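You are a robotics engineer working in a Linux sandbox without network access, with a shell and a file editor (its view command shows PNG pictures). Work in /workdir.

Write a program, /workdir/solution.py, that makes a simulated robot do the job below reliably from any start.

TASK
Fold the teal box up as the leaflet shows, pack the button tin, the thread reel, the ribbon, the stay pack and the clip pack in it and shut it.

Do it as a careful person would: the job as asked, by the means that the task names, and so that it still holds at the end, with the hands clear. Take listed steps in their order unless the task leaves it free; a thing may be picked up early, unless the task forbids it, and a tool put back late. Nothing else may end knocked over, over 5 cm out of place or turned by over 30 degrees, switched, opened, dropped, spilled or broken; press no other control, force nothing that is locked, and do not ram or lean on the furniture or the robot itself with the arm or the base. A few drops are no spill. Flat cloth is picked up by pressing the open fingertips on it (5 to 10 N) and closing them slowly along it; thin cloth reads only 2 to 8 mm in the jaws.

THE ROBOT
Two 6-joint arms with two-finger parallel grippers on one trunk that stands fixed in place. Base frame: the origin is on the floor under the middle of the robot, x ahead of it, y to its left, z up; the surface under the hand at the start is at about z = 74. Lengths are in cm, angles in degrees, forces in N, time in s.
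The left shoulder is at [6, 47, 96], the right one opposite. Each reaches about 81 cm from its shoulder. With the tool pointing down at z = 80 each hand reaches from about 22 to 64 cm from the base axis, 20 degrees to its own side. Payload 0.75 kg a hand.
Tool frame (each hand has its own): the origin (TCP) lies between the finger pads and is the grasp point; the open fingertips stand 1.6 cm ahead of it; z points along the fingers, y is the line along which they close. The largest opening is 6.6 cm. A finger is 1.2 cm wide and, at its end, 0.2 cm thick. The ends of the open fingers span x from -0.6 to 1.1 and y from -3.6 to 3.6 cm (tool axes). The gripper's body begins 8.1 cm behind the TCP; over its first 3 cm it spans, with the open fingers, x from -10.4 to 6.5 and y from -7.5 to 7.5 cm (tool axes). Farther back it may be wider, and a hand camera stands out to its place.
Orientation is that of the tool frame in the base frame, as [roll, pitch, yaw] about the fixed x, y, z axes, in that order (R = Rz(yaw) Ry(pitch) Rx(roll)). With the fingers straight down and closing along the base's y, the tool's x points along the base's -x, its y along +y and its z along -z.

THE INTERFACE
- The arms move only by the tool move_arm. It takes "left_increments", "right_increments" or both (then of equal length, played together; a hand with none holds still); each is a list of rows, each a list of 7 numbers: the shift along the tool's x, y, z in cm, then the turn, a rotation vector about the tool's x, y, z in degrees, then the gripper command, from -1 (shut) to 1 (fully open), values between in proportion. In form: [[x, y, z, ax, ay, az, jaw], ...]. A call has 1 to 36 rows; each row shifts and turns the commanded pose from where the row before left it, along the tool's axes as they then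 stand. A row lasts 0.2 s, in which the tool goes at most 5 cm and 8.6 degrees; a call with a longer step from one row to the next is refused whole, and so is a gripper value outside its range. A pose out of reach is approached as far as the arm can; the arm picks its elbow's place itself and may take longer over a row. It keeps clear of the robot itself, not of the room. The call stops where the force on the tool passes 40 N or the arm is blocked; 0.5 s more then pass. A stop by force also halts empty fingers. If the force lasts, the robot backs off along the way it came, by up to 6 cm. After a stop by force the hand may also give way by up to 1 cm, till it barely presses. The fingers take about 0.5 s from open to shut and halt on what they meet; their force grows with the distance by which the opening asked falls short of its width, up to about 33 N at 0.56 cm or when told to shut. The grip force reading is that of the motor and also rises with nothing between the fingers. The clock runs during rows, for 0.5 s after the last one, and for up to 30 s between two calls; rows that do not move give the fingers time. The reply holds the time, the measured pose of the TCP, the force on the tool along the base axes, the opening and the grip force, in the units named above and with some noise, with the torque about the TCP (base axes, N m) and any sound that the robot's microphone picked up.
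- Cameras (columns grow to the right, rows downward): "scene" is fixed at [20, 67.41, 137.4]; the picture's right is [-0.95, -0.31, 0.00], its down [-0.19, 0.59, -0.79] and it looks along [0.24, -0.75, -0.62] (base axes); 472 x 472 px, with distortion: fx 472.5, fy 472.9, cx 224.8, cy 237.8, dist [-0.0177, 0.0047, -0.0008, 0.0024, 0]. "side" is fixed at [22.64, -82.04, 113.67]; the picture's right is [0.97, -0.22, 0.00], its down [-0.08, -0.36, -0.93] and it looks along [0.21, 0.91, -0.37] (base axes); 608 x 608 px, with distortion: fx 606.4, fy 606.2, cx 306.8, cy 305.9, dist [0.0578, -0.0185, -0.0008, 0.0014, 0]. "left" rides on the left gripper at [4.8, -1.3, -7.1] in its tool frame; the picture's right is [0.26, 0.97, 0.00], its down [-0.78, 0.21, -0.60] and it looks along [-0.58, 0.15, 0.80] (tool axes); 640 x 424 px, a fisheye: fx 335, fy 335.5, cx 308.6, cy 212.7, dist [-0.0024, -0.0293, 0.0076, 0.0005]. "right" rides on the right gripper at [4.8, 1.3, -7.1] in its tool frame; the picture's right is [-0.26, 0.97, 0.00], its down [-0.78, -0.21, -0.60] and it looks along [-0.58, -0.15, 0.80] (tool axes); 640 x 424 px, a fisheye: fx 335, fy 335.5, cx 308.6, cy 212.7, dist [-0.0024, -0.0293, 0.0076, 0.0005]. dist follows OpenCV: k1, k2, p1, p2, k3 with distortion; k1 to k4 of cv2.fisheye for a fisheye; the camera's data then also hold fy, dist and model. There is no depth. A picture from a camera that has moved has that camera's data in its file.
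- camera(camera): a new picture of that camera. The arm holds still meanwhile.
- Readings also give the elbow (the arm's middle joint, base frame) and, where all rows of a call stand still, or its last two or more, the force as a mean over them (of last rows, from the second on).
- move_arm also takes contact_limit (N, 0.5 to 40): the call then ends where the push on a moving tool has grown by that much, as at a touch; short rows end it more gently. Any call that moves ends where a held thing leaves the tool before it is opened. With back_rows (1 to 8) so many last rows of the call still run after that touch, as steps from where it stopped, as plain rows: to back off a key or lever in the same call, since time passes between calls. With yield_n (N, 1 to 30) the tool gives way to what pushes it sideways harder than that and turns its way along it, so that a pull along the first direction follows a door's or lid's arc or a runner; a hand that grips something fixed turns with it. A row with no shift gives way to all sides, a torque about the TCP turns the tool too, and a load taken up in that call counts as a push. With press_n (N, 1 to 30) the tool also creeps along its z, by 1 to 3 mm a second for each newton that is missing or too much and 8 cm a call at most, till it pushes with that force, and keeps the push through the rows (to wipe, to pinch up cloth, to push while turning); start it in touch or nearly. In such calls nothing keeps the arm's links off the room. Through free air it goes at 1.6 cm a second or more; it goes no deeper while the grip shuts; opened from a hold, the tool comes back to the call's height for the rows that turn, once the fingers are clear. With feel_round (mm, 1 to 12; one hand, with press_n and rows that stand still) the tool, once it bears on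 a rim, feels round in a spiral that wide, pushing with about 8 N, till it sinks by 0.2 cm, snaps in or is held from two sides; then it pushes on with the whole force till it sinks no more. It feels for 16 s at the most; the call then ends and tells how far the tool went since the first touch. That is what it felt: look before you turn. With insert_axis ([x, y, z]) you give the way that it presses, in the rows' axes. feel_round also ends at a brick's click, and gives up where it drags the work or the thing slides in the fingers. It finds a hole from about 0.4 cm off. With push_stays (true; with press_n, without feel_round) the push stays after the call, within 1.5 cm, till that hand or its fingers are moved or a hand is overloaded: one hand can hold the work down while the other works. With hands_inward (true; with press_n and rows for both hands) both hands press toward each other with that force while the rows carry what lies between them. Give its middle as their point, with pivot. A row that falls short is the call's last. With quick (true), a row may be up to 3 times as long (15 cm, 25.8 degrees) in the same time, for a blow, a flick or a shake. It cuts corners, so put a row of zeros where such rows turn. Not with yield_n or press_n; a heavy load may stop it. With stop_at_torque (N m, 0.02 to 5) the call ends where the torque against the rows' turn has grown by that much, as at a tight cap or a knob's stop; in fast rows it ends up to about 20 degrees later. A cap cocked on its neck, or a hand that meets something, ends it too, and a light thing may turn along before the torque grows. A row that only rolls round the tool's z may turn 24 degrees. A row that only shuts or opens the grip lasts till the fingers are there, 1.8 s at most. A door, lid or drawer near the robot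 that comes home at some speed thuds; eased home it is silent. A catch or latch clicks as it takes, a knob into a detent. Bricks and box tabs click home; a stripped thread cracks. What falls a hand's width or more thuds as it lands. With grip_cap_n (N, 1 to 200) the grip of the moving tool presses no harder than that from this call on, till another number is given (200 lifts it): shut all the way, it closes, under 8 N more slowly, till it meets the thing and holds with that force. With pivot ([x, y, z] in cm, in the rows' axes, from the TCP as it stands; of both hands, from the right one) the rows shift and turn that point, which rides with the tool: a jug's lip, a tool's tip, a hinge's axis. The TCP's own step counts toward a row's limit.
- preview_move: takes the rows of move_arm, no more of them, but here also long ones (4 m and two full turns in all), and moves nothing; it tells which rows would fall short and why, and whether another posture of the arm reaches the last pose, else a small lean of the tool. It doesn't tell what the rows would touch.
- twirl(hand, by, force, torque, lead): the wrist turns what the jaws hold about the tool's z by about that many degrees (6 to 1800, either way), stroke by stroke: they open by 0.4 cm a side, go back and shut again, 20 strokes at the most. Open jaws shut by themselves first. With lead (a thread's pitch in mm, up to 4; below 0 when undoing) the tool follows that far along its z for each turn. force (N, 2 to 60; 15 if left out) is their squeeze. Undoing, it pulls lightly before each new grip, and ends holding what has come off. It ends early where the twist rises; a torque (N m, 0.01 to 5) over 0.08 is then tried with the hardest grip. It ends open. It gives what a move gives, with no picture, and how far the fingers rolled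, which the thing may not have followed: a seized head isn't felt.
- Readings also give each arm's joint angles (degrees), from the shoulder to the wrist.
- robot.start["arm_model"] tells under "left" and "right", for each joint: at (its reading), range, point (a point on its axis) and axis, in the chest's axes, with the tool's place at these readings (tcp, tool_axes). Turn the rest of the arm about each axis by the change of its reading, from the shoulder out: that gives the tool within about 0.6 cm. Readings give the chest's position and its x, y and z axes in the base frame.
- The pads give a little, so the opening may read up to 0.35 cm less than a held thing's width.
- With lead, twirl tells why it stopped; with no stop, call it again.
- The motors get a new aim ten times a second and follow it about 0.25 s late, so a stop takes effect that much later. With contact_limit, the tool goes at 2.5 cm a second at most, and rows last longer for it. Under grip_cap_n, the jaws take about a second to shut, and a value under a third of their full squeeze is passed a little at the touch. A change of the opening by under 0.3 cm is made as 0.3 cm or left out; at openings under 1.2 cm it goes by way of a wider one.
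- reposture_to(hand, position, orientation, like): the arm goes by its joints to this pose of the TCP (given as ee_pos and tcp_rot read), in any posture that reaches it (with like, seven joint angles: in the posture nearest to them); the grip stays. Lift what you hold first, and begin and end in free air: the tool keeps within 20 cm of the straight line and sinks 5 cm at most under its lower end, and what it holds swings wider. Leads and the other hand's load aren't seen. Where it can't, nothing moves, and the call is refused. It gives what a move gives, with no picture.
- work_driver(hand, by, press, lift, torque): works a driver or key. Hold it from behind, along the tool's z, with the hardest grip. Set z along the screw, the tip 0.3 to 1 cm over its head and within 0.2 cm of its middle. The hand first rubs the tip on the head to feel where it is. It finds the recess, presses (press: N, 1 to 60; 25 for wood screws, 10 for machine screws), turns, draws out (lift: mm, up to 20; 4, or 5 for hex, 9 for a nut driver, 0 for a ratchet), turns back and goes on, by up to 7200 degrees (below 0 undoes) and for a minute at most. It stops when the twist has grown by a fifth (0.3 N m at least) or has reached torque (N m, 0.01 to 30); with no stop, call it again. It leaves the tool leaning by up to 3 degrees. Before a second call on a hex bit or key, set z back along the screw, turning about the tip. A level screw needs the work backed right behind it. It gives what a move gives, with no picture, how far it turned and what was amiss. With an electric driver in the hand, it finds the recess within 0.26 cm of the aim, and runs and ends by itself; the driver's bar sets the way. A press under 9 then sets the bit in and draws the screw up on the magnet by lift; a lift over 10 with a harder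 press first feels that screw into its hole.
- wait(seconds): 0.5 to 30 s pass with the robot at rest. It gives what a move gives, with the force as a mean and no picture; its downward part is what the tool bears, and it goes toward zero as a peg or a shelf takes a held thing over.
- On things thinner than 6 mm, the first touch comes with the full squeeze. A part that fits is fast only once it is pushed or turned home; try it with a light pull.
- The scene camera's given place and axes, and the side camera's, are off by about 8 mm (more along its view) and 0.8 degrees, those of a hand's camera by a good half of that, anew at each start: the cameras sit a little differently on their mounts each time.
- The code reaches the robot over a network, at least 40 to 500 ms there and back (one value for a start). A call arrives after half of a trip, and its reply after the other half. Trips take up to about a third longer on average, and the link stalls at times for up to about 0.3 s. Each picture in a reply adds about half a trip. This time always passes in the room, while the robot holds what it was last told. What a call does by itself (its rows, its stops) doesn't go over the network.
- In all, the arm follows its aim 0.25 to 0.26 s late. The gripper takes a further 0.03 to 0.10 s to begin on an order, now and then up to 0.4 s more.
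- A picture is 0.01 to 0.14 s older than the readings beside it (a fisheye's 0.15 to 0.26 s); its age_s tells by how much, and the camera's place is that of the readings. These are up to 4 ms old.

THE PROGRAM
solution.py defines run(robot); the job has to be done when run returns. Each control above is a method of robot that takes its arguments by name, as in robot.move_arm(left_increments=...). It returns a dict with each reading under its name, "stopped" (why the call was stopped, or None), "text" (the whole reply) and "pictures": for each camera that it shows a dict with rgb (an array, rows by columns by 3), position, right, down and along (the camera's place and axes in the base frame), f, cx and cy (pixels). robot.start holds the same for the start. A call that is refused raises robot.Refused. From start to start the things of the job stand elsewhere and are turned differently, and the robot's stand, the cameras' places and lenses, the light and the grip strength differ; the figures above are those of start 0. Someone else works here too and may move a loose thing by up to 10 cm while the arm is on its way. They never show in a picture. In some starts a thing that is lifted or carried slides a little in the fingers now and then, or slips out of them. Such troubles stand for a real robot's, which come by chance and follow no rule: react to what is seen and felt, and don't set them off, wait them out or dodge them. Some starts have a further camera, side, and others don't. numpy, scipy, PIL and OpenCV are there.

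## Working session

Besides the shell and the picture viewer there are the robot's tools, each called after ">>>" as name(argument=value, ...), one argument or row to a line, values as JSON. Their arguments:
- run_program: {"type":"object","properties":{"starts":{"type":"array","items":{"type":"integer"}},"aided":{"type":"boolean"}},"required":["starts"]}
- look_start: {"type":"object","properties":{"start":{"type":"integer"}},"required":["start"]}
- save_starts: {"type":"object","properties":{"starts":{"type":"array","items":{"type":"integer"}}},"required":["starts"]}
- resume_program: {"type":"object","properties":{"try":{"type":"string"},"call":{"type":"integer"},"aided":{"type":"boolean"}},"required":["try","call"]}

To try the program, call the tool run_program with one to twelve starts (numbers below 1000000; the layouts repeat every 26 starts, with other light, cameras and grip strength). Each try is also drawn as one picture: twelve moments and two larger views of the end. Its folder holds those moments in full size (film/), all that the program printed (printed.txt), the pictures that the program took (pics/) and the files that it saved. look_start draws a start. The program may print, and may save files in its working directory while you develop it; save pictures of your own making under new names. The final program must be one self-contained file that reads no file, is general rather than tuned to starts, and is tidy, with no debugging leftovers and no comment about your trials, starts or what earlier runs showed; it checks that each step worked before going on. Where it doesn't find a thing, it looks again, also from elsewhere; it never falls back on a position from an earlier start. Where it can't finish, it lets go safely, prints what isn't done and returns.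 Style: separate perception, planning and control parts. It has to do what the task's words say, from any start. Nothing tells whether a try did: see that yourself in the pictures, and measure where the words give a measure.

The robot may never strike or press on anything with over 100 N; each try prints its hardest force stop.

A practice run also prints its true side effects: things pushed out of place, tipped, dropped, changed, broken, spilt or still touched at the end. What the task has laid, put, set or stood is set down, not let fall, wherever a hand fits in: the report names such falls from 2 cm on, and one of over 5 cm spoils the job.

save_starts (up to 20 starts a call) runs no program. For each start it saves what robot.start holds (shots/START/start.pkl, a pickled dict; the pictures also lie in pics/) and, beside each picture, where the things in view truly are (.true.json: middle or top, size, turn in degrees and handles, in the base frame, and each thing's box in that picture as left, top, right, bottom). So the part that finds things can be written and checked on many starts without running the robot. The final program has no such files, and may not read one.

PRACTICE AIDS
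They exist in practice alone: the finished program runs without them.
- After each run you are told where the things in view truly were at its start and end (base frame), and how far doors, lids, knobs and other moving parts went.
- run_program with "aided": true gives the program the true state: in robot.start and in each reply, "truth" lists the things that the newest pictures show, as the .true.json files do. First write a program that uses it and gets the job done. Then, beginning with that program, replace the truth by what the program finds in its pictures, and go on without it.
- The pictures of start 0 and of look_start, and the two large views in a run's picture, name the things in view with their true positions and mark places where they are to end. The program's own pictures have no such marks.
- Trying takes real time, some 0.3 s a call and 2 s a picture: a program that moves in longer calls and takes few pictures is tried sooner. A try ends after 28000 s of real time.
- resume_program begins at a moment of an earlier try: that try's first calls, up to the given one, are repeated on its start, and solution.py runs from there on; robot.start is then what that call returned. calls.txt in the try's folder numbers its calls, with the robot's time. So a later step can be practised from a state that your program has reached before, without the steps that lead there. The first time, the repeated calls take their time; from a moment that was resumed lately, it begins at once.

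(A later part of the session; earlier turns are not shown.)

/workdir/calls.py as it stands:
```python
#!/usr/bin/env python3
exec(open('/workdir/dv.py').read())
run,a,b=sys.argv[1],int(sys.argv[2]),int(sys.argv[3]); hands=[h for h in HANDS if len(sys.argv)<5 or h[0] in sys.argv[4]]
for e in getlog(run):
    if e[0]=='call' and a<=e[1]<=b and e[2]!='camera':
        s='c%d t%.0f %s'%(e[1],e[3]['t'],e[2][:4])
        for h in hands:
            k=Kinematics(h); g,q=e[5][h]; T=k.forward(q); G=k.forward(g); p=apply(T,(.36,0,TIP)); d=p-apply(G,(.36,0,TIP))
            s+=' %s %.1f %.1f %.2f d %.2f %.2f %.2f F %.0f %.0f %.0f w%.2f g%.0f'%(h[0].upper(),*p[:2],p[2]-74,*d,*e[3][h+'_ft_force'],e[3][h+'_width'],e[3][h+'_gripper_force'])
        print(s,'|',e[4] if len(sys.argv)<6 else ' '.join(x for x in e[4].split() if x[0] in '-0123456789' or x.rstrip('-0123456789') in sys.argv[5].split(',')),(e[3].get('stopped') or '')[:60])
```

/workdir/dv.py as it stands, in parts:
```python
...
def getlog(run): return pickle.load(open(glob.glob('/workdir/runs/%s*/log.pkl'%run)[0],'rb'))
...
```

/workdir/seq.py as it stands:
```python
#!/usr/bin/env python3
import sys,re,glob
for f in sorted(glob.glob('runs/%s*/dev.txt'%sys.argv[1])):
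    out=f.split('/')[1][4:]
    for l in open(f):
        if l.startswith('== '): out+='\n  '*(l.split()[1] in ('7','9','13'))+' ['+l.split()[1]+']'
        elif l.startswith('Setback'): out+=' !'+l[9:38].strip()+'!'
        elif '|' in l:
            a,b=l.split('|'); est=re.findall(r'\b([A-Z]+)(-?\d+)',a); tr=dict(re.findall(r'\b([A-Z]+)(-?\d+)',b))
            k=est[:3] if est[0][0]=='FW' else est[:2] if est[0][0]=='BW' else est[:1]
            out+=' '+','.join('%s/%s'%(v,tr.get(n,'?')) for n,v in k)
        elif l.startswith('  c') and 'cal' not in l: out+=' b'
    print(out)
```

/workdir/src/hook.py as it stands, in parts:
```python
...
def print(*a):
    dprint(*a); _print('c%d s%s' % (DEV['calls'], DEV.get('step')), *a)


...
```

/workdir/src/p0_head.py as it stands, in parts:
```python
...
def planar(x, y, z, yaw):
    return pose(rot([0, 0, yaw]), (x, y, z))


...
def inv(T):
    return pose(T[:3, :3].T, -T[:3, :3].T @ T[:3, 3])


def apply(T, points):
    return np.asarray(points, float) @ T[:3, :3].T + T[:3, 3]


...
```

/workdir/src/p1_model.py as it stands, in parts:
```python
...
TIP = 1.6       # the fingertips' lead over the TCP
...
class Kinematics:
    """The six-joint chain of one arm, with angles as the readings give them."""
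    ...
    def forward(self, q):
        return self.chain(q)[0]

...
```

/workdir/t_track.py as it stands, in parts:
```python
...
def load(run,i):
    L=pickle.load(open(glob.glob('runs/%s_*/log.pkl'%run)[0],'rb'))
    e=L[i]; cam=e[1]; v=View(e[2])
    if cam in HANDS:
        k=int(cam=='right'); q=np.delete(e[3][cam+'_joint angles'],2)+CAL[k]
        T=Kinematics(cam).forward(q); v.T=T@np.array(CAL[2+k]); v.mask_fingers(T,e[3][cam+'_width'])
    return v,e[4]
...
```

>>> run_program(
  starts=[3,12,22,5,10,20],
  aided=true,
)

```text
start 3: the program ran to its end; ended at 614 s after 281 calls; force stops 3, the hardest at 50 N; side effects: none; picture: runs/063_start3/film.png
truly, at the start (base frame, cm): teal box middle [42.3, 2.8, 74.1], turned 31.0 degrees; button tin middle [39.2, -25.4, 75.9], turned -115.0 degrees; teal box inside top [42.2, 2.9, 74.3], turned 31.0 degrees; thread reel middle [35.6, -33.2, 76.3], turned -115.0 degrees; ribbon middle [46.9, -29.0, 75.7], turned -115.0 degrees; stay pack middle [43.6, -36.7, 75.8], turned -25.0 degrees; clip pack middle [53.7, -34.6, 75.9], turned -115.0 degrees; teal box left back ear middle [27.0, 5.1, 74.1], turned to 0.0 degrees (shut 90.0, open 0.0); teal box left side middle [32.1, -3.4, 74.1], turned to 0.0 degrees (shut 90.0, open 0.0); teal box back wall middle [37.2, 11.3, 74.1], turned to -0.0 degrees (shut 90.0, open 0.0); teal box left lid wing middle [22.8, 13.9, 74.1], turned to 0.0 degrees (shut 90.0, open 0.0); teal box left front ear middle [37.4, -12.1, 74.1], turned to -0.0 degrees (shut 90.0, open 0.0); trim board middle [45.1, -32.8, 74.4], turned -115.0 degrees; teal box lid middle [32.3, 19.3, 74.1], turned to -0.0 degrees (shut 90.0, open 0.0); teal box front wall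 middle [47.5, -5.7, 74.1], turned to -0.0 degrees (shut 90.0, open 0.0); teal box wall top middle [48.8, -7.9, 74.1], turned to -0.0 degrees (shut 90.0, open 0.0)
truly, at the end (base frame, cm): teal box middle [35.7, 7.4, 74.2], turned -17.0 degrees; button tin middle [39.2, -25.4, 75.9], turned -115.0 degrees; teal box inside top [35.8, 7.6, 74.3], turned -17.0 degrees; thread reel middle [35.6, -33.2, 76.3], turned -115.0 degrees; ribbon middle [46.9, -29.0, 75.7], turned -115.0 degrees; stay pack middle [43.6, -36.7, 75.8], turned -25.0 degrees; clip pack middle [53.7, -34.6, 75.9], turned -115.0 degrees; teal box lid middle [41.5, 25.9, 74.1], turned to 0.0 degrees (shut 90.0, open 0.0); teal box back wall middle [38.7, 16.9, 74.2], turned to -0.0 degrees (shut 90.0, open 0.0); teal box inner wall middle [33.0, -1.3, 79.8], turned to 61.3 degrees (shut 90.0, open 0.0); teal box left back ear middle [30.9, 16.8, 76.7], turned to 84.8 degrees (shut 90.0, open 0.0); teal box right back ear middle [45.0, 12.4, 76.7], turned to 84.9 degrees (shut 90.0, open 0.0); teal box wall top middle [32.6, -2.7, 77.9], turned to 24.4 degrees (shut 90.0, open 0.0); teal box left lid wing middle [31.2, 29.4, 74.2], turned to 0.2 degrees (shut 90.0, open 0.0); teal box right lid wing middle [52.0, 22.9, 74.2], turned to 0.2 degrees (shut 90.0, open 0.0); teal box front wall middle [33.0, -1.3, 75.9], turned to 50.1 degrees (shut 90.0, open 0.0)
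truly, parts that move: teal box left back ear turns from 90 (shut) to 0 (open) degrees: 0 at the start, -25.2 to 142.6 on the way, 84.8 at the end; teal box left side turns from 90 (shut) to 0 (open) degrees: 0 at the start, 0 to 145.2 on the way, 83.1 at the end; teal box back wall turns from 90 (shut) to 0 (open) degrees: -0 at the start, -9.8 to 0.9 on the way, -0 at the end; teal box left lid wing turns from 90 (shut) to 0 (open) degrees: 0 at the start, 0 to 0.2 on the way, 0.2 at the end; teal box left front ear turns from 90 (shut) to 0 (open) degrees: -0 at the start, -25.2 to 142.4 on the way, 86.6 at the end; teal box lid turns from 90 (shut) to 0 (open) degrees: -0 at the start, -0.3 to 7.6 on the way, 0 at the end; teal box front wall turns from 90 (shut) to 0 (open) degrees: -0 at the start, -3.6 to 92 on the way, 50.1 at the end; teal box wall top turns from 90 (shut) to 0 (open) degrees: -0 at the start, -0.1 to 74.1 on the way, 24.4 at the end
c34 s1 Setback: stopped in row 18 (left hand): the force on the tool passed its limit at 50 N (the readings are from after the stop); the commanded pose is now the measured one
c174 s7 Setback: stopped in row 16 (right hand): the force on the tool passed its limit at 47 N (the readings are from after the stop); the commanded pose is now the measured one
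c211 s8 Setback: the inner wall doesn't lie against the front wall
c228 s8 Setback: the inner wall doesn't lie against the front wall
c245 s8 Setback: the inner wall doesn't lie against the front wall
c262 s8 Setback: the inner wall doesn't lie against the front wall
c279 s8 Setback: the inner wall doesn't lie against the front wall
c279 s8 ile "solution.py", line 1744, in run
    job.attempt(*steps[i][1:])
    ~~~~~~~~~~~^^^^^^^^^^^^^^^
  File "solution.py", line 1246, in attempt
    raise Unfinished("five attempts came to nothing")
<run_path>.Unfinished: five attempts came to nothing
 35.6 7.4 -17.0 FW73 WT9 IW102 BW-1 L2 LFE87 LBE85 RFE87 RBE85
c281 s8 real 981 s

start 12: the program ran to its end; ended at 1050 s after 469 calls; force stops 5, the hardest at 51 N; side effects: none; picture: runs/063_start12/film.png
truly, at the start (base frame, cm): teal box middle [45.2, 0.1, 74.1], turned 10.0 degrees; button tin middle [37.6, -23.3, 75.9], turned -104.0 degrees; teal box inside top [45.1, 0.2, 74.3], turned 10.0 degrees; thread reel middle [35.5, -31.6, 76.3], turned -104.0 degrees; ribbon middle [45.8, -25.4, 75.7], turned -104.0 degrees; stay pack middle [43.9, -33.6, 75.8], turned -14.0 degrees; clip pack middle [53.5, -29.6, 75.9], turned -104.0 degrees; teal box left side middle [33.4, -2.0, 74.1], turned to 0.0 degrees (shut 90.0, open 0.0); teal box left back ear middle [31.7, 7.7, 74.1], turned to 0.0 degrees (shut 90.0, open 0.0); teal box left front ear middle [35.2, -12.1, 74.1], turned to -0.0 degrees (shut 90.0, open 0.0); trim board middle [44.8, -29.5, 74.4], turned -104.0 degrees; teal box back wall middle [43.4, 9.8, 74.1], turned to -0.0 degrees (shut 90.0, open 0.0); teal box left lid wing middle [31.0, 17.4, 74.1], turned to 0.0 degrees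 (shut 90.0, open 0.0); teal box front wall middle [46.9, -9.7, 74.1], turned to -0.0 degrees (shut 90.0, open 0.0); teal box wall top middle [47.4, -12.3, 74.1], turned to -0.0 degrees (shut 90.0, open 0.0); teal box inner wall middle [47.8, -14.8, 74.1], turned to 0.0 degrees (shut 90.0, open 0.0)
truly, at the end (base frame, cm): teal box middle [38.6, 0.5, 74.1], turned 2.0 degrees; button tin middle [34.7, 3.6, 75.4], turned -113.0 degrees; teal box inside top [38.6, 0.7, 74.3], turned 2.0 degrees; thread reel middle [43.2, -1.4, 75.8], turned -83.0 degrees; ribbon middle [42.0, 4.2, 75.2], turned -103.0 degrees; stay pack middle [38.4, -1.4, 75.3], turned 91.0 degrees; clip pack middle [33.3, -1.9, 75.4], turned -89.0 degrees; teal box wall top middle [38.8, -6.8, 78.7], turned to 80.4 degrees (shut 90.0, open 0.0); teal box front wall middle [38.8, -7.1, 76.4], turned to 89.4 degrees (shut 90.0, open 0.0); teal box lid flap middle [38.8, -6.0, 77.0], turned to 87.1 degrees (shut 90.0, open 0.0); teal box inner wall middle [38.8, -6.4, 76.6], turned to 98.6 degrees (shut 90.0, open 0.0); teal box right front ear middle [45.6, -6.6, 76.4], turned to 89.6 degrees (shut 90.0, open 0.0); teal box left front ear middle [32.0, -7.0, 76.4], turned to 89.6 degrees (shut 90.0, open 0.0); teal box lid middle [38.6, 1.3, 78.7], turned to 92.4 degrees (shut 90.0, open 0.0); teal box right lid wing middle [47.7, 1.2, 77.0], turned to 93.2 degrees (shut 90.0, open 0.0); teal box right side middle [48.3, 0.8, 76.4], turned to 89.6 degrees (shut 90.0, open 0.0)
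truly, parts that move: teal box left side turns from 90 (shut) to 0 (open) degrees: 0 at the start, 0 to 148.5 on the way, 89.6 at the end; teal box left back ear turns from 90 (shut) to 0 (open) degrees: 0 at the start, -29.3 to 142.5 on the way, 89.4 at the end; teal box left front ear turns from 90 (shut) to 0 (open) degrees: -0 at the start, -29.1 to 142.6 on the way, 89.6 at the end; teal box back wall turns from 90 (shut) to 0 (open) degrees: -0 at the start, -3.2 to 90.6 on the way, 87.1 at the end; teal box left lid wing turns from 90 (shut) to 0 (open) degrees: 0 at the start, 0 to 156.2 on the way, 88.3 at the end; teal box front wall turns from 90 (shut) to 0 (open) degrees: -0 at the start, -2.5 to 90.7 on the way, 89.4 at the end; teal box wall top turns from 90 (shut) to 0 (open) degrees: -0 at the start, -0.1 to 96.5 on the way, 80.4 at the end; teal box inner wall turns from 90 (shut) to 0 (open) degrees: 0 at the start, 0 to 110 on the way, 98.6 at the end
c34 s1 Setback: stopped in row 18 (left hand): the force on the tool passed its limit at 47 N (the readings are from after the stop); the commanded pose is now the measured one
c183 s7 Setback: stopped in row 15 (right hand): the force on the tool passed its limit at 51 N (the readings are from after the stop); the commanded pose is now the measured one
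c235 s9 Setback: stopped in row 23 (left hand): the force on the tool passed its limit at 50 N (the readings are from after the stop); the commanded pose is now the measured one
c247 s9 Setback: stopped in row 25 (left hand): the force on the tool passed its limit at 48 N (the readings are from after the stop); the commanded pose is now the measured one
c294 s11 Setback: stopped in row 22 (left hand): the force on the tool passed its limit at 51 N (the readings are from after the stop); the commanded pose is now the measured one
c394 s16 Setback: the stay pack isn't between the fingers
c469 s18 Setback: the lid doesn't stay shut
c469 s18 t(*steps[i][1:])
    ~~~~~~~~~~~^^^^^^^^^^^^^^^
  File "solution.py", line 1238, in attempt
    self.regroup()
    ~~~~~~~~~~~~^^
  File "solution.py", line 1714, in regroup
    raise RuntimeError('too many setbacks')
RuntimeError: too many setbacks
 38.6 0.5 2.0 FW89 WT80 IW99 L92 FL87 LFE90 RS90 RFE90 RW93
c469 s18 real 1624 s

start 22: the program ran to its end; ended at 1127 s after 473 calls; force stops 2, the hardest at 48 N; side effects: none; picture: runs/063_start22/film.png
truly, at the start (base frame, cm): teal box middle [49.5, 2.2, 74.1], turned -8.0 degrees; button tin middle [39.0, -27.1, 75.9], turned -79.0 degrees; teal box inside top [49.5, 2.4, 74.3], turned -8.0 degrees; thread reel middle [40.7, -35.5, 76.3], turned -79.0 degrees; ribbon middle [47.3, -25.4, 75.7], turned -79.0 degrees; stay pack middle [49.2, -33.6, 75.8], turned 11.0 degrees; clip pack middle [56.1, -25.8, 75.9], turned -79.0 degrees; teal box left side middle [37.7, 3.8, 74.1], turned to 0.0 degrees (shut 90.0, open 0.0); teal box left front ear middle [36.4, -6.3, 74.1], turned to -0.0 degrees (shut 90.0, open 0.0); teal box left back ear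 middle [39.0, 13.6, 74.1], turned to 0.0 degrees (shut 90.0, open 0.0); trim board middle [48.1, -29.5, 74.4], turned -79.0 degrees; teal box front wall middle [48.2, -7.6, 74.1], turned to -0.0 degrees (shut 90.0, open 0.0); teal box wall top middle [47.8, -10.2, 74.1], turned to -0.0 degrees (shut 90.0, open 0.0); teal box inner wall middle [47.5, -12.7, 74.1], turned to 0.0 degrees (shut 90.0, open 0.0); teal box back wall middle [50.8, 12.0, 74.1], turned to -0.0 degrees (shut 90.0, open 0.0); teal box left lid wing middle [41.3, 23.1, 74.1], turned to 0.0 degrees (shut 90.0, open 0.0)
truly, at the end (base frame, cm): teal box middle [39.3, 2.3, 74.1], turned 0.0 degrees; button tin middle [35.6, 5.8, 75.4], turned -74.0 degrees; teal box inside top [39.3, 2.5, 74.3], turned 0.0 degrees; thread reel middle [44.0, -0.1, 75.8], turned -59.0 degrees; ribbon middle [42.7, 5.7, 75.2], turned -79.0 degrees; stay pack middle [39.4, 0.0, 75.3], turned 90.0 degrees; clip pack middle [34.1, 0.1, 75.4], turned -90.0 degrees; teal box wall top middle [39.3, -5.0, 78.7], turned to 82.8 degrees (shut 90.0, open 0.0); teal box left front ear middle [32.5, -5.0, 76.4], turned to 89.6 degrees (shut 90.0, open 0.0); teal box front wall middle [39.3, -5.4, 76.4], turned to 89.4 degrees (shut 90.0, open 0.0); teal box inner wall middle [39.3, -4.6, 76.5], turned to 96.3 degrees (shut 90.0, open 0.0); teal box lid flap middle [39.3, -4.2, 76.8], turned to 86.5 degrees (shut 90.0, open 0.0); teal box left back ear middle [32.2, 9.7, 76.4], turned to 89.4 degrees (shut 90.0, open 0.0); teal box right front ear middle [46.1, -5.0, 76.4], turned to 89.6 degrees (shut 90.0, open 0.0); teal box left lid wing middle [30.4, 2.8, 76.9], turned to 98.6 degrees (shut 90.0, open 0.0); trim board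 middle [48.1, -29.5, 74.4], turned -79.0 degrees
truly, parts that move: teal box left side turns from 90 (shut) to 0 (open) degrees: 0 at the start, 0 to 148.9 on the way, 89.8 at the end; teal box left front ear turns from 90 (shut) to 0 (open) degrees: -0 at the start, -36.6 to 141.9 on the way, 89.6 at the end; teal box left back ear turns from 90 (shut) to 0 (open) degrees: 0 at the start, -36.5 to 142.8 on the way, 89.4 at the end; teal box front wall turns from 90 (shut) to 0 (open) degrees: -0 at the start, -3.5 to 90.5 on the way, 89.4 at the end; teal box wall top turns from 90 (shut) to 0 (open) degrees: -0 at the start, -0 to 96.8 on the way, 82.8 at the end; teal box inner wall turns from 90 (shut) to 0 (open) degrees: 0 at the start, 0 to 109 on the way, 96.3 at the end; teal box back wall turns from 90 (shut) to 0 (open) degrees: -0 at the start, -1.7 to 90.6 on the way, 87.2 at the end; teal box left lid wing turns from 90 (shut) to 0 (open) degrees: 0 at the start, 0 to 167.3 on the way, 98.6 at the end
c212 s9 Setback: stopped in row 24 (left hand): the force on the tool passed its limit at 48 N (the readings are from after the stop); the commanded pose is now the measured one
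c260 s11 Setback: stopped in row 23 (left hand): the force on the tool passed its limit at 48 N (the readings are from after the stop); the commanded pose is now the measured one
c327 s12 Setback: the back wall doesn't stay up
c470 s18 == end t1118 39.3 2.3 0.0 FW89 WT83 IW96 L93 FL86 LFE90 RS90 RFE90 RW94
c473 s18 real 1758 s

start 5: the program ran to its end; ended at 950 s after 450 calls; force stops 5, the hardest at 48 N; side effects: none; picture: runs/063_start5/film.png
truly, at the start (base frame, cm): teal box middle [39.8, 0.5, 74.1], turned -23.0 degrees; button tin middle [39.9, -23.5, 75.9], turned -97.0 degrees; teal box inside top [39.8, 0.7, 74.3], turned -23.0 degrees; thread reel middle [38.8, -32.1, 76.3], turned -97.0 degrees; ribbon middle [48.3, -24.6, 75.7], turned -97.0 degrees; stay pack middle [47.5, -33.0, 75.8], turned -7.0 degrees; clip pack middle [56.5, -27.9, 75.9], turned -97.0 degrees; teal box left side middle [28.8, 5.2, 74.1], turned to 0.0 degrees (shut 90.0, open 0.0); teal box left back ear middle [32.8, 14.3, 74.1], turned to 0.0 degrees (shut 90.0, open 0.0); teal box back wall middle [43.7, 9.6, 74.1], turned to -0.0 degrees (shut 90.0, open 0.0); teal box front wall middle [35.8, -8.6, 74.1], turned to -0.0 degrees (shut 90.0, open 0.0); teal box left front ear middle [24.8, -4.1, 74.1], turned to -0.0 degrees (shut 90.0, open 0.0); teal box wall top middle [34.8, -11.0, 74.1], turned to -0.0 degrees (shut 90.0, open 0.0); teal box inner wall middle [33.8, -13.3, 74.1], turned to 0.0 degrees (shut 90.0, open 0.0); teal box right side middle [50.7, -4.2, 74.1], turned to 0.0 degrees (shut 90.0, open 0.0); teal box left lid wing middle [37.5, 22.8, 74.1], turned to 0.0 degrees (shut 90.0, open 0.0)
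truly, at the end (base frame, cm): teal box middle [38.8, 0.2, 74.1], turned -2.0 degrees; button tin middle [35.1, 3.7, 75.4], turned -95.0 degrees; teal box inside top [38.8, 0.4, 74.3], turned -2.0 degrees; thread reel middle [43.4, -1.8, 75.8], turned -79.0 degrees; ribbon middle [42.1, 3.5, 75.2], turned -99.0 degrees; stay pack middle [38.4, -2.0, 75.3], turned 87.0 degrees; clip pack middle [33.4, -2.0, 75.4], turned -92.0 degrees; teal box wall top middle [38.5, -7.1, 78.7], turned to 80.7 degrees (shut 90.0, open 0.0); teal box left front ear middle [31.7, -6.8, 76.4], turned to 89.6 degrees (shut 90.0, open 0.0); teal box front wall middle [38.4, -7.4, 76.4], turned to 89.4 degrees (shut 90.0, open 0.0); teal box inner wall middle [38.5, -6.7, 76.5], turned to 98.2 degrees (shut 90.0, open 0.0); teal box lid flap middle [38.5, -6.3, 76.8], turned to 86.7 degrees (shut 90.0, open 0.0); teal box right front ear middle [45.3, -7.4, 76.4], turned to 89.6 degrees (shut 90.0, open 0.0); teal box left lid wing middle [29.7, 1.1, 76.9], turned to 94.5 degrees (shut 90.0, open 0.0); teal box left side middle [29.1, 0.7, 76.4], turned to 89.7 degrees (shut 90.0, open 0.0); teal box lid middle [38.8, 1.0, 78.6], turned to 92.8 degrees (shut 90.0, open 0.0)
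truly, parts that move: teal box left side turns from 90 (shut) to 0 (open) degrees: 0 at the start, 0 to 149.9 on the way, 89.7 at the end; teal box left back ear turns from 90 (shut) to 0 (open) degrees: 0 at the start, -41.7 to 149.3 on the way, 89.4 at the end; teal box back wall turns from 90 (shut) to 0 (open) degrees: -0 at the start, -2.3 to 90.6 on the way, 87.2 at the end; teal box front wall turns from 90 (shut) to 0 (open) degrees: -0 at the start, -2.8 to 90 on the way, 89.4 at the end; teal box left front ear turns from 90 (shut) to 0 (open) degrees: -0 at the start, -41.8 to 149.6 on the way, 89.6 at the end; teal box wall top turns from 90 (shut) to 0 (open) degrees: -0 at the start, -0.1 to 96.3 on the way, 80.7 at the end; teal box inner wall turns from 90 (shut) to 0 (open) degrees: 0 at the start, 0 to 107.8 on the way, 98.2 at the end; teal box right side turns from 90 (shut) to 0 (open) degrees: 0 at the start, 0 to 146.7 on the way, 89.6 at the end
c34 s1 Setback: stopped in row 18 (left hand): the force on the tool passed its limit at 47 N (the readings are from after the stop); the commanded pose is now the measured one
c176 s7 Setback: stopped in row 17 (right hand): the force on the tool passed its limit at 44 N (the readings are from after the stop); the commanded pose is now the measured one
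c226 s9 Setback: stopped in row 23 (left hand): the force on the tool passed its limit at 46 N (the readings are from after the stop); the commanded pose is now the measured one
c273 s11 Setback: stopped in row 22 (left hand): the force on the tool passed its limit at 48 N (the readings are from after the stop); the commanded pose is now the measured one
c285 s11 Setback: stopped in row 21 (left hand): the force on the tool passed its limit at 40 N (the readings are from after the stop); the commanded pose is now the measured one
c447 s18 == end t943 38.8 0.2 -2.0 FW89 WT81 IW98 L93 FL87 LFE90 RS90 RFE90 RW93
c450 s18 real 1537 s

start 10: the program ran to its end; ended at 1204 s after 521 calls; force stops 2, the hardest at 48 N; side effects: none; picture: runs/063_start10/film.png
truly, at the start (base frame, cm): teal box middle [44.1, 5.4, 74.1], turned -8.0 degrees; button tin middle [33.4, -28.1, 75.9], turned -75.0 degrees; teal box inside top [44.2, 5.6, 74.3], turned -8.0 degrees; thread reel middle [35.6, -36.5, 76.3], turned -75.0 degrees; ribbon middle [41.6, -26.0, 75.7], turned -75.0 degrees; stay pack middle [43.9, -34.1, 75.8], turned 15.0 degrees; clip pack middle [50.4, -26.0, 75.9], turned -75.0 degrees; teal box left front ear middle [31.0, -3.1, 74.1], turned to -0.0 degrees (shut 90.0, open 0.0); teal box left side middle [32.3, 7.0, 74.1], turned to 0.0 degrees (shut 90.0, open 0.0); teal box front wall middle [42.8, -4.4, 74.1], turned to -0.0 degrees (shut 90.0, open 0.0); teal box wall top middle [42.5, -7.0, 74.1], turned to -0.0 degrees (shut 90.0, open 0.0); teal box inner wall middle [42.2, -9.5, 74.1], turned to 0.0 degrees (shut 90.0, open 0.0); teal box left back ear middle [33.6, 16.7, 74.1], turned to 0.0 degrees (shut 90.0,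 open 0.0); teal box back wall middle [45.4, 15.2, 74.1], turned to -0.0 degrees (shut 90.0, open 0.0); trim board middle [42.7, -30.1, 74.4], turned -75.0 degrees; teal box right front ear middle [54.6, -6.3, 74.1], turned to -0.0 degrees (shut 90.0, open 0.0)
truly, at the end (base frame, cm): teal box middle [41.2, 4.5, 74.1], turned 5.0 degrees; button tin middle [37.2, 7.1, 75.4], turned -80.0 degrees; teal box inside top [41.2, 4.7, 74.3], turned 5.0 degrees; thread reel middle [46.1, 2.6, 75.8], turned -50.0 degrees; ribbon middle [43.9, 8.0, 75.2], turned -70.0 degrees; stay pack middle [41.2, 1.9, 75.3], turned 95.0 degrees; clip pack middle [36.4, 1.5, 75.4], turned -85.0 degrees; teal box left front ear middle [35.1, -3.4, 76.4], turned to 89.6 degrees (shut 90.0, open 0.0); teal box wall top middle [41.9, -2.8, 78.7], turned to 81.7 degrees (shut 90.0, open 0.0); trim board middle [42.7, -30.1, 74.4], turned -75.0 degrees; teal box left back ear middle [33.4, 11.2, 76.4], turned to 89.4 degrees (shut 90.0, open 0.0); teal box front wall middle [41.9, -3.2, 76.4], turned to 89.4 degrees (shut 90.0, open 0.0); teal box inner wall middle [41.8, -2.5, 76.5], turned to 97.3 degrees (shut 90.0, open 0.0); teal box lid flap middle [41.8, -2.0, 76.2], turned to 84.4 degrees (shut 90.0, open 0.0); teal box back wall middle [40.5, 12.2, 76.4], turned to 87.4 degrees (shut 90.0, open 0.0); teal box left side middle [31.6, 3.6, 76.4], turned to 89.7 degrees (shut 90.0, open 0.0)
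truly, parts that move: teal box left front ear turns from 90 (shut) to 0 (open) degrees: -0 at the start, -36.4 to 149.9 on the way, 89.6 at the end; teal box left side turns from 90 (shut) to 0 (open) degrees: 0 at the start, 0 to 148.7 on the way, 89.7 at the end; teal box front wall turns from 90 (shut) to 0 (open) degrees: -0 at the start, -2.2 to 90.4 on the way, 89.4 at the end; teal box wall top turns from 90 (shut) to 0 (open) degrees: -0 at the start, -0.1 to 97.1 on the way, 81.7 at the end; teal box inner wall turns from 90 (shut) to 0 (open) degrees: 0 at the start, 0 to 109.1 on the way, 97.3 at the end; teal box left back ear turns from 90 (shut) to 0 (open) degrees: 0 at the start, -36.3 to 149.8 on the way, 89.4 at the end; teal box back wall turns from 90 (shut) to 0 (open) degrees: -0 at the start, -2.4 to 90.7 on the way, 87.4 at the end; teal box right front ear turns from 90 (shut) to 0 (open) degrees: -0 at the start, -22.5 to 134.5 on the way, 89.6 at the end
c34 s1 Setback: stopped in row 16 (left hand): the force on the tool passed its limit at 40 N (the readings are from after the stop); the commanded pose is now the measured one
c157 s7 Setback: stopped in row 16 (right hand): the force on the tool passed its limit at 48 N (the readings are from after the stop); the commanded pose is now the measured one
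c419 s18 Setback: the lid doesn't stay shut
c452 s18 Setback: the lid doesn't stay shut
c485 s18 Setback: the lid doesn't stay shut
c518 s18 == end t1196 41.2 4.5 5.0 FW89 WT82 IW97 L95 FL84 LFE90 RS90 RFE90 RW94
c521 s18 real 2007 s

start 20: the program ran to its end; ended at 1158 s after 447 calls; force stops 4, the hardest at 49 N; side effects: none; picture: runs/063_start20/film.png
truly, at the start (base frame, cm): teal box middle [41.8, 0.3, 74.1], turned 9.0 degrees; button tin middle [35.8, -24.5, 75.9], turned -99.0 degrees; teal box inside top [41.8, 0.4, 74.3], turned 9.0 degrees; thread reel middle [34.5, -33.0, 76.3], turned -99.0 degrees; ribbon middle [44.2, -25.8, 75.7], turned -99.0 degrees; stay pack middle [43.1, -34.2, 75.8], turned -9.0 degrees; clip pack middle [52.3, -29.3, 75.9], turned -99.0 degrees; teal box left side middle [30.0, -1.6, 74.1], turned to 0.0 degrees (shut 90.0, open 0.0); teal box left back ear middle [28.5, 8.2, 74.1], turned to 0.0 degrees (shut 90.0, open 0.0); teal box left front ear middle [31.7, -11.6, 74.1], turned to -0.0 degrees (shut 90.0, open 0.0); teal box back wall middle [40.3, 10.1, 74.1], turned to -0.0 degrees (shut 90.0, open 0.0); teal box left lid wing middle [28.0, 17.9, 74.1], turned to 0.0 degrees (shut 90.0, open 0.0); teal box front wall middle [43.4, -9.5, 74.1], turned to -0.0 degrees (shut 90.0, open 0.0); teal box wall top middle [43.8, -12.1, 74.1], turned to -0.0 degrees (shut 90.0, open 0.0); teal box lid middle [38.8, 19.4, 74.1], turned to 0.0 degrees (shut 90.0, open 0.0); teal box inner wall middle [44.2, -14.6, 74.1], turned to 0.0 degrees (shut 90.0, open 0.0)
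truly, at the end (base frame, cm): teal box middle [39.8, 2.3, 74.1], turned -1.0 degrees; button tin middle [36.2, 5.8, 75.4], turned -109.0 degrees; teal box inside top [39.8, 2.5, 74.3], turned -1.0 degrees; thread reel middle [44.7, 0.3, 75.8], turned -75.0 degrees; ribbon middle [43.2, 5.8, 75.2], turned -99.0 degrees; stay pack middle [39.7, 0.2, 75.3], turned 89.0 degrees; clip pack middle [34.9, 0.2, 75.4], turned -92.0 degrees; teal box wall top middle [39.6, -5.0, 78.7], turned to 81.8 degrees (shut 90.0, open 0.0); teal box left front ear middle [32.8, -4.9, 76.4], turned to 89.6 degrees (shut 90.0, open 0.0); teal box front wall middle [39.6, -5.4, 76.4], turned to 89.4 degrees (shut 90.0, open 0.0); teal box lid flap middle [39.7, -4.2, 76.9], turned to 87.1 degrees (shut 90.0, open 0.0); teal box inner wall middle [39.6, -4.7, 76.5], turned to 97.2 degrees (shut 90.0, open 0.0); trim board middle [43.6, -30.0, 74.4], turned -99.0 degrees; teal box left back ear middle [32.8, 9.8, 76.4], turned to 89.4 degrees (shut 90.0, open 0.0); teal box right front ear middle [46.4, -5.2, 76.4], turned to 89.6 degrees (shut 90.0, open 0.0); teal box left lid wing middle [30.8, 2.9, 77.0], turned to 98.2 degrees (shut 90.0, open 0.0)
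truly, parts that move: teal box left side turns from 90 (shut) to 0 (open) degrees: 0 at the start, 0 to 148.1 on the way, 89.8 at the end; teal box left back ear turns from 90 (shut) to 0 (open) degrees: 0 at the start, -33.5 to 142.3 on the way, 89.4 at the end; teal box left front ear turns from 90 (shut) to 0 (open) degrees: -0 at the start, -33.5 to 142.5 on the way, 89.6 at the end; teal box back wall turns from 90 (shut) to 0 (open) degrees: -0 at the start, -2.1 to 90.6 on the way, 87.2 at the end; teal box left lid wing turns from 90 (shut) to 0 (open) degrees: 0 at the start, 0 to 167.2 on the way, 98.2 at the end; teal box front wall turns from 90 (shut) to 0 (open) degrees: -0 at the start, -2.2 to 90.4 on the way, 89.4 at the end; teal box wall top turns from 90 (shut) to 0 (open) degrees: -0 at the start, -0.1 to 96.8 on the way, 81.8 at the end; teal box lid turns from 90 (shut) to 0 (open) degrees: 0 at the start, -0.2 to 92.4 on the way, 92.4 at the end
c34 s1 Setback: stopped in row 18 (left hand): the force on the tool passed its limit at 47 N (the readings are from after the stop); the commanded pose is now the measured one
c163 s7 Setback: stopped in row 16 (right hand): the force on the tool passed its limit at 46 N (the readings are from after the stop); the commanded pose is now the measured one
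c215 s9 Setback: stopped in row 23 (left hand): the force on the tool passed its limit at 47 N (the readings are from after the stop); the commanded pose is now the measured one
c269 s11 Setback: stopped in row 8 (left hand): the force on the tool passed its limit at 49 N (the readings are from after the stop); the commanded pose is now the measured one
c444 s18 == end t1148 39.8 2.3 -1.0 FW89 WT82 IW97 L92 FL87 LFE90 RS90 RFE90 RW95
c447 s18 real 1713 s
```

```bash
cd /workdir; ./seq.py 063 | sed 's/stopped in row \([0-9]*\) ([a-z]* hand)[^!]*/stop\1/g'
```

```text
start10 [0] [1] b b -1/0 !stop16! 24/20 20/20 42/41 78/77 87/86 [2] -0/0 17/15 33/36 71/71 84/84 [3] -7/-7 85/86 [4] -16/-16 85/86 [5] b b -16/-15 87/86 [6] b b -7/-7 86/85
   [7] 1/0 !stopped in row 16 (right hand! 0/12 10/12 2/-0,3/0,3/12 43/44,7/1,10/14 [8] b b
   [9] b 3/0 26/20 59/54 [10] 0/0 34/19 84/83 104/94 [11] 15/0 13/17 34/33 83/84 84/92 98/97 [12] b -1/?,1/? 15/?,15/? 43/?,16/?
   [13] b b [14] b b [15] b b [16] b b [17] b b [18] b 46/?,12/? 92/90,60/61 86/?,78/92 !the lid doesn't stay shut! 84/?,92/92 b 87/?,92/92 90/87,70/95 86/?,88/95 !the lid doesn't stay shut! 89/?,89/? b 88/?,92/95 89/87,65/95 88/?,73/95 !the lid doesn't stay shut! 85/?,92/? b 88/?,90/95 90/87,62/95 87/?,93/95 [end]
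start12 [0] [1] b b -2/0 !stop18! 22/19 22/19 42/37 77/75 88/86 [2] b b -0/0 6/6 10/18 31/32 77/77 84/85 [3] b b -7/-7 84/85 [4] -10/-10 86/86 [5] b b -10/-10 87/86 [6] b b b -7/-7 86/85
   [7] 3/0 !stopped in row 15 (right hand! 4/10 10/10 1/0,3/0,3/10 41/45,8/1,12/12 [8] b b
   [9] b -1/0 !stop23! 11/13 15/13 !stop25! 44/45 45/45 55/54 [10] -0/0 8/13 18/28 87/87 93/94 [11] 0/0 !stop22! 21/23 23/23 96/88 [12] b 0/?,-0/? 15/?,15/? 42/?,17/?
   [13] b b [14] b b [15] b b [16] b !the stay pack isn't between t! b b b [17] b b [18] b 42/?,16/? 92/90,59/60 90/?,65/92 !the lid doesn't stay shut!
start20 [0] [1] b b -1/0 !stop18! 23/20 22/20 42/38 79/77 87/86 [2] 0/0 11/14 24/26 51/49 74/74 84/85 [3] -7/-7 85/85 [4] -14/-14 85/86 [5] b b -15/-14 87/86 [6] b b -7/-7 86/85
   [7] 0/0 !stopped in row 16 (right hand! 0/12 12/12 1/0,4/0,3/12 41/44,8/1,13/14 [8] b b
   [9] b -1/0 !stop23! 13/19 22/19 59/59 [10] -0/0 16/16 57/56 86/86 104/96 [11] 2/0 21/22 !stop8! 80/80 82/80 84/92 100/99 [12] b -0/?,-0/0 13/?,19/? 41/?,20/?
   [13] b b [14] b b b [15] b b [16] b b [17] b b [18] b 41/?,16/? 92/90,62/63 89/?,87/92 [end]
start22 [0] [1] b b -1/0 23/18 38/37 77/76 86/86 [2] b b 1/0 11/16 33/32 75/75 85/85 [3] b b -7/-6 85/85 [4] -15/-15 85/85 [5] b b -15/-15 87/86 [6] b b -7/-6 86/84
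   [7] -0/0 15/12 4/-0,2/0,2/12 43/44,6/1,10/14 [8] b b
   [9] b -0/0 !stop24! 21/23 20/23 59/59 [10] 1/0 14/19 48/48 87/86 94/95 [11] 10/0 !stop23! 46/47 46/47 86/88 80/94 99/99 [12] b -0/?,1/? 4/?,26/? 5/?,26/? 4/?,25/? 10/?,17/? 7/?,20/? 9/?,19/? !the back wall doesn't stay up! 48/?,3/20 8/?,14/20 5/?,21/20 b 7/?,21/? 38/?,25/?
   [13] b b [14] b b [15] b b [16] b b [17] b b [18] b 37/?,26/? 92/90,59/62 88/?,93/93 [end]
start3 [0] [1] b b -1/0 !stop18! 19/18 27/18 46/42 72/70 84/83 [2] -1/0 6/8 22/21 44/43 75/76 85/84 [3] -6/-5 85/86 [4] -9/-9 85/85 [5] b b -10/-9 87/86 [6] b b b -6/-5 86/84
   [7] -0/0 3/1 !stopped in row 16 (right hand! 6/7 8/7 16/10 1/-0,3/1,3/10 43/45,7/1,10/12 [8] b !the inner wall doesn't lie ag! 59/50,58/38,86/61 49/?,40/38,61/61 !the inner wall doesn't lie ag! 33/50,55/29,82/61 43/?,39/29,60/61 !the inner wall doesn't lie ag! 35/50,51/28,76/61 43/?,39/28,58/61 !the inner wall doesn't lie ag! 35/50,51/28,76/61 47/?,37/28,55/61 !the inner wall doesn't lie ag!
start5 [0] [1] b b -1/0 !stop18! 14/13 7/13 28/28 55/56 76/76 87/87 [2] b b 1/0 10/12 30/25 76/76 85/85 [3] -8/-8 84/85 [4] -19/-19 86/85 [5] b b -20/-19 87/86 [6] b b b -8/-8 87/86
   [7] -1/0 !stopped in row 17 (right hand! 14/12 -3/-0,7/0,12/12 42/43,7/1,11/14 [8] b b
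   [9] b -0/0 !stop23! 19/23 22/23 61/62 [10] 1/0 16/15 53/51 85/84 93/94 [11] 4/0 !stop22! 2/7 9/7 !stop21! 33/34 31/34 86/87 94/95 [12] b -1/?,1/0 20/?,9/? 44/?,11/? 42/?,13/?
   [13] b b [14] b b [15] b b [16] b b [17] b b [18] b 43/?,10/? 93/90,61/62 90/?,92/93 [end]
```

```bash
cd /workdir; ./calls.py 063_start3 31 34 l LS | cut -c1-130; ./calls.py 063_start5 31 34 l LS | cut -c1-130; ./calls.py 063_start20 266 269 l LW | cut -c1-130; echo; ./calls.py 063_start3 204 211 r FW,WT,IW | cut -c1-150;  ./calls.py 063_start3 222 228 r FW,WT,IW | cut -c1-150; echo; ./calls.py 063_start5 203 211 r FW,WT,IW | cut -c1-150; grep -n "c20[0-9]\|c22[0-9]" runs/063_start3/dev.txt | cut -c1-140
```

```text
c31 t54 move L 29.6 19.1 0.65 d -0.14 0.07 -0.07 F 0 -2 4 w6.58 g0 | 41.1 16.2 5.0 LS0 
c32 t55 move L 29.6 19.2 0.10 d -0.16 0.14 -0.02 F -3 2 30 w6.58 g0 | 41.1 16.2 5.0 LS0 
c33 t56 move L 29.9 19.2 0.09 d -0.21 0.13 -0.05 F -12 2 26 w5.82 g15 | 41.0 16.2 5.0 LS0 
c34 t60 move L 29.9 19.1 2.26 d -0.63 0.01 -6.25 F 1 0 8 w6.01 g0 | 41.4 16.1 5.0 LS18 stopped in row 18 (left hand): the force on
c31 t53 move L 31.1 21.6 0.64 d -0.01 0.11 -0.15 F 2 -1 3 w6.60 g0 | 40.9 16.9 -5.0 LS0 
c32 t55 move L 31.2 21.6 0.17 d 0.05 0.16 -0.02 F 2 -1 36 w6.60 g0 | 40.9 16.9 -5.0 LS0 
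c33 t56 move L 31.4 21.5 0.20 d -0.10 0.09 -0.01 F -14 4 34 w5.98 g17 | 40.8 16.9 -5.0 LS0 
c34 t60 move L 31.8 21.4 2.28 d -0.11 0.02 -6.31 F -0 0 8 w6.05 g0 | 41.1 16.8 -5.0 LS13 stopped in row 18 (left hand): the force 
c266 t706 move L 29.0 21.7 0.11 d -0.26 0.12 -0.19 F 5 -5 26 w6.59 g0 | 39.4 1.6 1.0 LW22 
c267 t708 move L 29.5 21.8 0.14 d -0.22 0.14 -0.18 F -8 -1 21 w5.66 g9 | 39.3 1.6 0.0 LW22 
c268 t716 move L 31.5 21.9 0.71 d -0.54 0.26 -0.36 F -16 9 33 w1.22 g0 | 39.3 1.6 0.0 LW141 
c269 t719 move L 31.2 21.9 1.18 d 0.98 0.25 -7.66 F -3 2 6 w2.32 g0 | 39.4 1.6 0.0 LW117 stopped in row 8 (left hand): the force o

c204 t436 move R 33.1 -9.6 14.42 d 0.01 -0.01 -0.05 F -5 -7 -1 w6.60 g0 | 37.1 4.0 -16.0 WT1 IW12 
c205 t437 move R 33.1 -9.6 14.39 d -0.11 0.04 -0.06 F -6 -8 -0 w6.60 g0 | 37.1 4.0 -16.0 WT1 IW12 
c207 t439 move R 31.4 -14.6 8.30 d -0.26 -0.00 0.12 F 7 7 -4 w6.60 g0 | 37.1 4.0 -16.0 WT1 IW12 
c208 t440 move R 32.4 -12.6 4.21 d 0.12 0.03 0.03 F -4 -6 4 w6.60 g0 | 37.1 4.0 -16.0 FW45 WT1 IW12 
c209 t445 move R 35.2 -3.5 4.90 d 0.16 0.28 1.13 F -0 -2 21 w6.50 g0 | 37.1 4.0 -16.0 FW92 WT46 IW48 
c210 t447 move R 35.3 -2.3 0.36 d -0.25 -0.09 -0.38 F -3 -2 6 w3.58 g1 | 37.1 4.0 -16.0 FW87 WT74 IW70 
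c211 t450 move R 34.7 -2.9 0.29 d -0.51 0.29 -0.31 F 4 8 -8 w2.18 g33 | 36.7 3.6 -17.0 FW89 WT40 IW119 
c222 t472 move R 33.8 -8.2 14.45 d 0.00 0.15 -0.03 F -5 -9 -1 w6.60 g0 | 38.0 5.0 -17.0 WT38 IW61 
c224 t478 move R 34.1 -8.1 9.56 d 0.07 0.10 -0.05 F 6 9 -4 w6.60 g0 | 38.0 5.0 -17.0 FW50 WT38 IW61 
c225 t480 move R 34.9 -6.3 5.67 d 0.22 0.08 0.07 F -4 -6 3 w6.60 g0 | 38.0 5.0 -17.0 FW50 WT38 IW61 
c226 t484 move R 36.0 -2.9 3.84 d 0.11 -0.18 0.13 F 3 4 10 w6.59 g0 | 38.0 5.0 -17.0 FW75 WT42 IW84 
c227 t486 move R 36.2 -1.2 0.42 d -0.22 -0.15 -0.27 F 2 3 4 w3.50 g1 | 38.0 4.9 -17.0 FW85 WT50 IW89 
c228 t489 move R 35.6 -1.8 0.32 d -0.49 0.34 -0.32 F 11 22 -3 w3.08 g29 | 37.5 4.3 -18.0 FW86 WT27 IW111 

c203 t438 move R 34.5 -4.9 3.93 d 0.11 0.15 0.21 F 3 4 8 w6.60 g0 | 36.2 2.9 -18.0 FW87 WT76 IW34 
c204 t440 move R 34.8 -3.5 0.66 d -0.08 -0.14 -0.04 F -1 -2 4 w3.52 g1 | 36.2 2.9 -18.0 FW88 WT96 IW52 
c205 t443 move R 34.6 -4.2 1.18 d 0.01 0.16 0.29 F 9 15 -7 w1.03 g22 | 36.2 2.9 -18.0 FW90 WT70 IW108 
c206 t448 move R 34.4 -4.5 8.16 d -0.19 -0.04 0.16 F 8 12 -5 w2.23 g0 | 36.2 2.9 -18.0 FW89 WT80 IW99 
c207 t452 move R 34.5 -4.2 8.16 d -0.16 0.04 0.25 F 8 12 -4 w0.00 g21 | 36.2 2.9 -18.0 FW89 WT80 IW99 
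c208 t453 move R 34.5 -4.4 5.21 d -0.17 -0.14 -0.39 F 1 1 4 w0.00 g21 | 36.2 2.9 -18.0 FW89 WT80 IW99 
c209 t454 move R 34.5 -4.4 4.69 d -0.14 -0.15 -0.21 F -0 1 8 w0.00 g20 | 36.2 2.9 -18.0 FW89 WT80 IW99 
c210 t456 move R 34.7 -4.3 11.09 d 0.20 0.09 0.39 F 3 2 -6 w0.00 g21 | 36.2 2.9 -18.0 FW89 WT80 IW99 
c211 t459 move R 32.4 -10.7 14.66 d -0.13 -0.03 0.23 F 8 9 -2 w6.58 g0 | 36.2 2.9 -18.0 FW89 WT80 
45:  c201 t429 #278 140/1 @37.4 3.7 -17 err 0.26 -0.32 0.02 -1.2 FW43 WT7 IW10 | FW45 WT1 IW12
46:== 8 roll in the inner wall and lock it c201 t429
47:  c206 t437 #285 133/1 @37.4 3.8 -17 err 0.31 -0.24 0.04 -1.3   
50:  c223 t472 #307 79/1 @38.4 4.8 -18 err 0.36 -0.17 -0.01 -1.2 FW49 WT40 IW61 | WT38 IW61
```

```bash
cd /workdir; for s in 3 5 10 12 20 22; do python3 - $s <<'E'
import sys
exec(open('dv.py').read())
s=sys.argv[1]; L=getlog('063_start'+s); st=pickle.load(open(glob.glob('runs/063_start%s/states.pkl'%s)[0],'rb'))
c0=st[8]['calls']; k=Kinematics('right'); print('start',s)
calls=[e for e in L if e[0]=='call' and e[1]>c0]
i=[n for n,e in enumerate(calls) if e[2]=='camera'][0]
for e in calls[i+2:i+6]:
    t=e[4].split(); B=planar(float(t[0]),float(t[1]),74,float(t[2])); g,q=e[5]['right']; w=e[3]['right_width']
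    p=apply(inv(B)@k.forward(q),(.36,w/2,TIP)); G=apply(inv(B)@k.forward(g),(.36,w/2,TIP))
    print('  c%d x%.1f u%.2f z%.2f goal %.2f %.2f F%s w%.2f'%(e[1],p[0],p[1]+7.66,p[2],G[1]+7.66,G[2],np.round(e[3]['right_ft_force']),w),' '.join(x for x in t[3:] if x[:2] in('FW','WT','IW','LS','RS','LF','RF')))
E
done; grep -A1 "== 8" runs/063_start*/dev.txt | grep err | cut -c10-100; grep "err" runs/063_start3/dev.txt | sed -n '28,44p' | cut -c1-100
```

```text
start 3
  c208 x0.2 u-6.63 z5.61 goal -6.69 5.58 F[-4. -6.  4.] w6.60 FW45 WT1 IW12
  c209 x0.3 u3.14 z4.94 goal 2.83 3.76 F[-0. -2. 21.] w6.50 FW92 WT46 IW48 LFE103 RFE105
  c210 x0.1 u2.94 z0.35 goal 3.10 0.74 F[-3. -2.  6.] w3.58 FW87 WT74 IW70 LFE89 RFE89
  c211 x0.0 u1.93 z0.37 goal 1.80 0.68 F[ 4.  8. -8.] w2.18 FW89 WT40 IW119 LFE90 RFE90
start 5
  c202 x0.8 u-6.91 z5.54 goal -6.79 5.44 F[-4. -5.  4.] w6.60 FW43 WT1 IW14
  c203 x0.8 u3.05 z3.95 goal 2.88 3.72 F[3. 4. 8.] w6.60 FW87 WT76 IW34 LFE91 RFE91
  c204 x0.7 u2.91 z0.65 goal 3.07 0.70 F[-1. -2.  4.] w3.52 FW88 WT96 IW52 LFE90 RFE90
  c205 x0.7 u0.88 z1.23 goal 0.72 0.94 F[ 9. 15. -7.] w1.03 FW90 WT70 IW108 LFE90 RFE90
start 10
  c185 x0.2 u-6.57 z5.53 goal -6.58 5.61 F[-4. -4.  5.] w6.59 FW44 WT1 IW14
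  c186 x0.2 u3.20 z4.26 goal 2.98 3.78 F[2. 4. 7.] w6.59 FW90 WT74 IW32 LFE95 RFE95
  c187 x0.0 u3.11 z0.63 goal 3.19 0.76 F[-5. -7.  4.] w3.55 FW88 WT97 IW50 LFE90 RFE90
  c188 x0.0 u0.76 z0.86 goal 0.64 0.90 F[10. 14. -8.] w0.89 FW90 WT71 IW109 LFE90 RFE90
start 12
  c211 x0.2 u-5.93 z5.46 goal -6.09 5.49 F[-4. -6.  4.] w6.61 FW44 WT1 IW12
  c212 x0.1 u3.55 z4.04 goal 3.51 3.71 F[ 2.  2. 10.] w6.57 FW91 WT66 IW47 LFE95 RFE95
  c213 x-0.2 u3.72 z0.54 goal 3.83 0.69 F[-1. -2.  5.] w3.50 FW88 WT96 IW51 LFE90 RFE90
  c214 x-0.2 u1.43 z0.85 goal 1.29 0.82 F[10. 16. -8.] w0.87 FW90 WT70 IW110 LFE90 RFE90
start 20
  c191 x-0.1 u-6.85 z5.59 goal -6.71 5.64 F[-5. -6.  3.] w6.59 FW44 WT1 IW14
  c192 x-0.2 u2.91 z3.96 goal 2.85 3.78 F[3. 4. 6.] w6.59 FW86 WT79 IW34 LFE90 RFE90
  c193 x-0.3 u3.07 z0.69 goal 3.07 0.76 F[-2. -2.  4.] w3.57 FW88 WT97 IW48 LFE90 RFE90
  c194 x-0.4 u0.65 z0.81 goal 0.60 0.96 F[10. 16. -9.] w0.87 FW90 WT71 IW109 LFE90 RFE90
start 22
  c188 x0.1 u-6.86 z5.66 goal -6.58 5.64 F[-4. -4.  4.] w6.60 FW44 WT1 IW14
  c189 x0.2 u2.97 z4.02 goal 2.97 3.80 F[2. 2. 8.] w6.60 FW86 WT78 IW35 LFE90 RFE90
  c190 x-0.0 u3.15 z0.66 goal 3.15 0.78 F[0. 2. 5.] w3.49 FW88 WT97 IW48 LFE90 RFE90
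  c191 x-0.0 u0.69 z0.72 goal 0.62 0.92 F[11. 15. -9.] w0.88 FW90 WT71 IW109 LFE90 RFE90
start10/dev.txt-  c183 t412 #254 158/1 @37.4 2.2 -15 err 0.23 -0.09 0.06 0.3   
start12/dev.txt-  c209 t475 #292 166/5 @37.3 2.7 -18 err 0.27 0.44 -0.01 -0.4   
start20/dev.txt-  c189 t490 #262 169/4 @37.4 2.2 -15 err -0.17 -0.12 0.06 0.2   
start22/dev.txt-  c186 t441 #259 139/7 @37.6 2.6 -16 err 0.10 -0.08 0.08 0.2   
start3/dev.txt-  c206 t437 #285 133/1 @37.4 3.8 -17 err 0.31 -0.24 0.04 -1.3   
start5/dev.txt-  c200 t430 #277 134/0 @36.9 2.5 -18 err 0.69 -0.37 0.00 -0.5   
  c164 t353 #228 99/1 @36.7 2.4 -17 err 0.07 -0.29 0.02 -0.4 IW-0 | IW0
  c170 t366 #236 98/3 @36.8 2.8 -18 err 0.15 -0.24 -0.03 -0.8 IW3 | IW1
  c180 t383 #249 381/15 @37.0 3.5 -18 err -0.03 -0.14 0.01 -0.5 IW6 | IW7
  c182 t386 #253 100/2 @37.1 3.3 -17 err 0.14 -0.31 0.04 -0.5 IW8 | IW7
  c188 t399 #261 98/2 @37.3 3.7 -18 err 0.25 -0.30 -0.01 -1.6 IW16 | IW10
  c190 t400 #265 149/1 @37.3 3.7 -17 err 0.16 -0.28 0.04 -1.3 FW1 WT3 IW3 | FW-0 WT1 IW10
  c201 t429 #278 140/1 @37.4 3.7 -17 err 0.26 -0.32 0.02 -1.2 FW43 WT7 IW10 | FW45 WT1 IW12
  c206 t437 #285 133/1 @37.4 3.8 -17 err 0.31 -0.24 0.04 -1.3   
  c218 t460 #300 367/25 @38.1 4.8 -18 err 0.11 -0.16 0.05 -1.2 FW59 WT58 IW86 | FW50 WT38 IW61
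  c223 t472 #307 79/1 @38.4 4.8 -18 err 0.36 -0.17 -0.01 -1.2 FW49 WT40 IW61 | WT38 IW61
  c235 t499 #322 373/21 @36.9 5.6 -17 err 0.05 -0.11 0.00 -0.3 FW33 WT55 IW82 | FW50 WT29 IW61
  c240 t512 #329 77/3 @37.6 5.9 -17 err 0.74 0.17 -0.12 -0.3 FW43 WT39 IW60 | WT29 IW61
  c252 t539 #344 392/26 @36.5 6.6 -17 err 0.10 -0.14 0.06 -0.3 FW35 WT51 IW76 | FW50 WT28 IW61
  c257 t552 #351 82/1 @37.1 6.8 -17 err 0.72 0.12 -0.08 -0.3 FW43 WT39 IW58 | WT28 IW61
  c269 t580 #366 396/26 @36.0 7.4 -17 err 0.13 -0.16 0.08 -0.3 FW35 WT51 IW76 | FW50 WT28 IW61
  c274 t593 #373 83/1 @36.3 7.5 -17 err 0.38 -0.10 0.03 -0.5 FW47 WT37 IW55 | WT28 IW61
```

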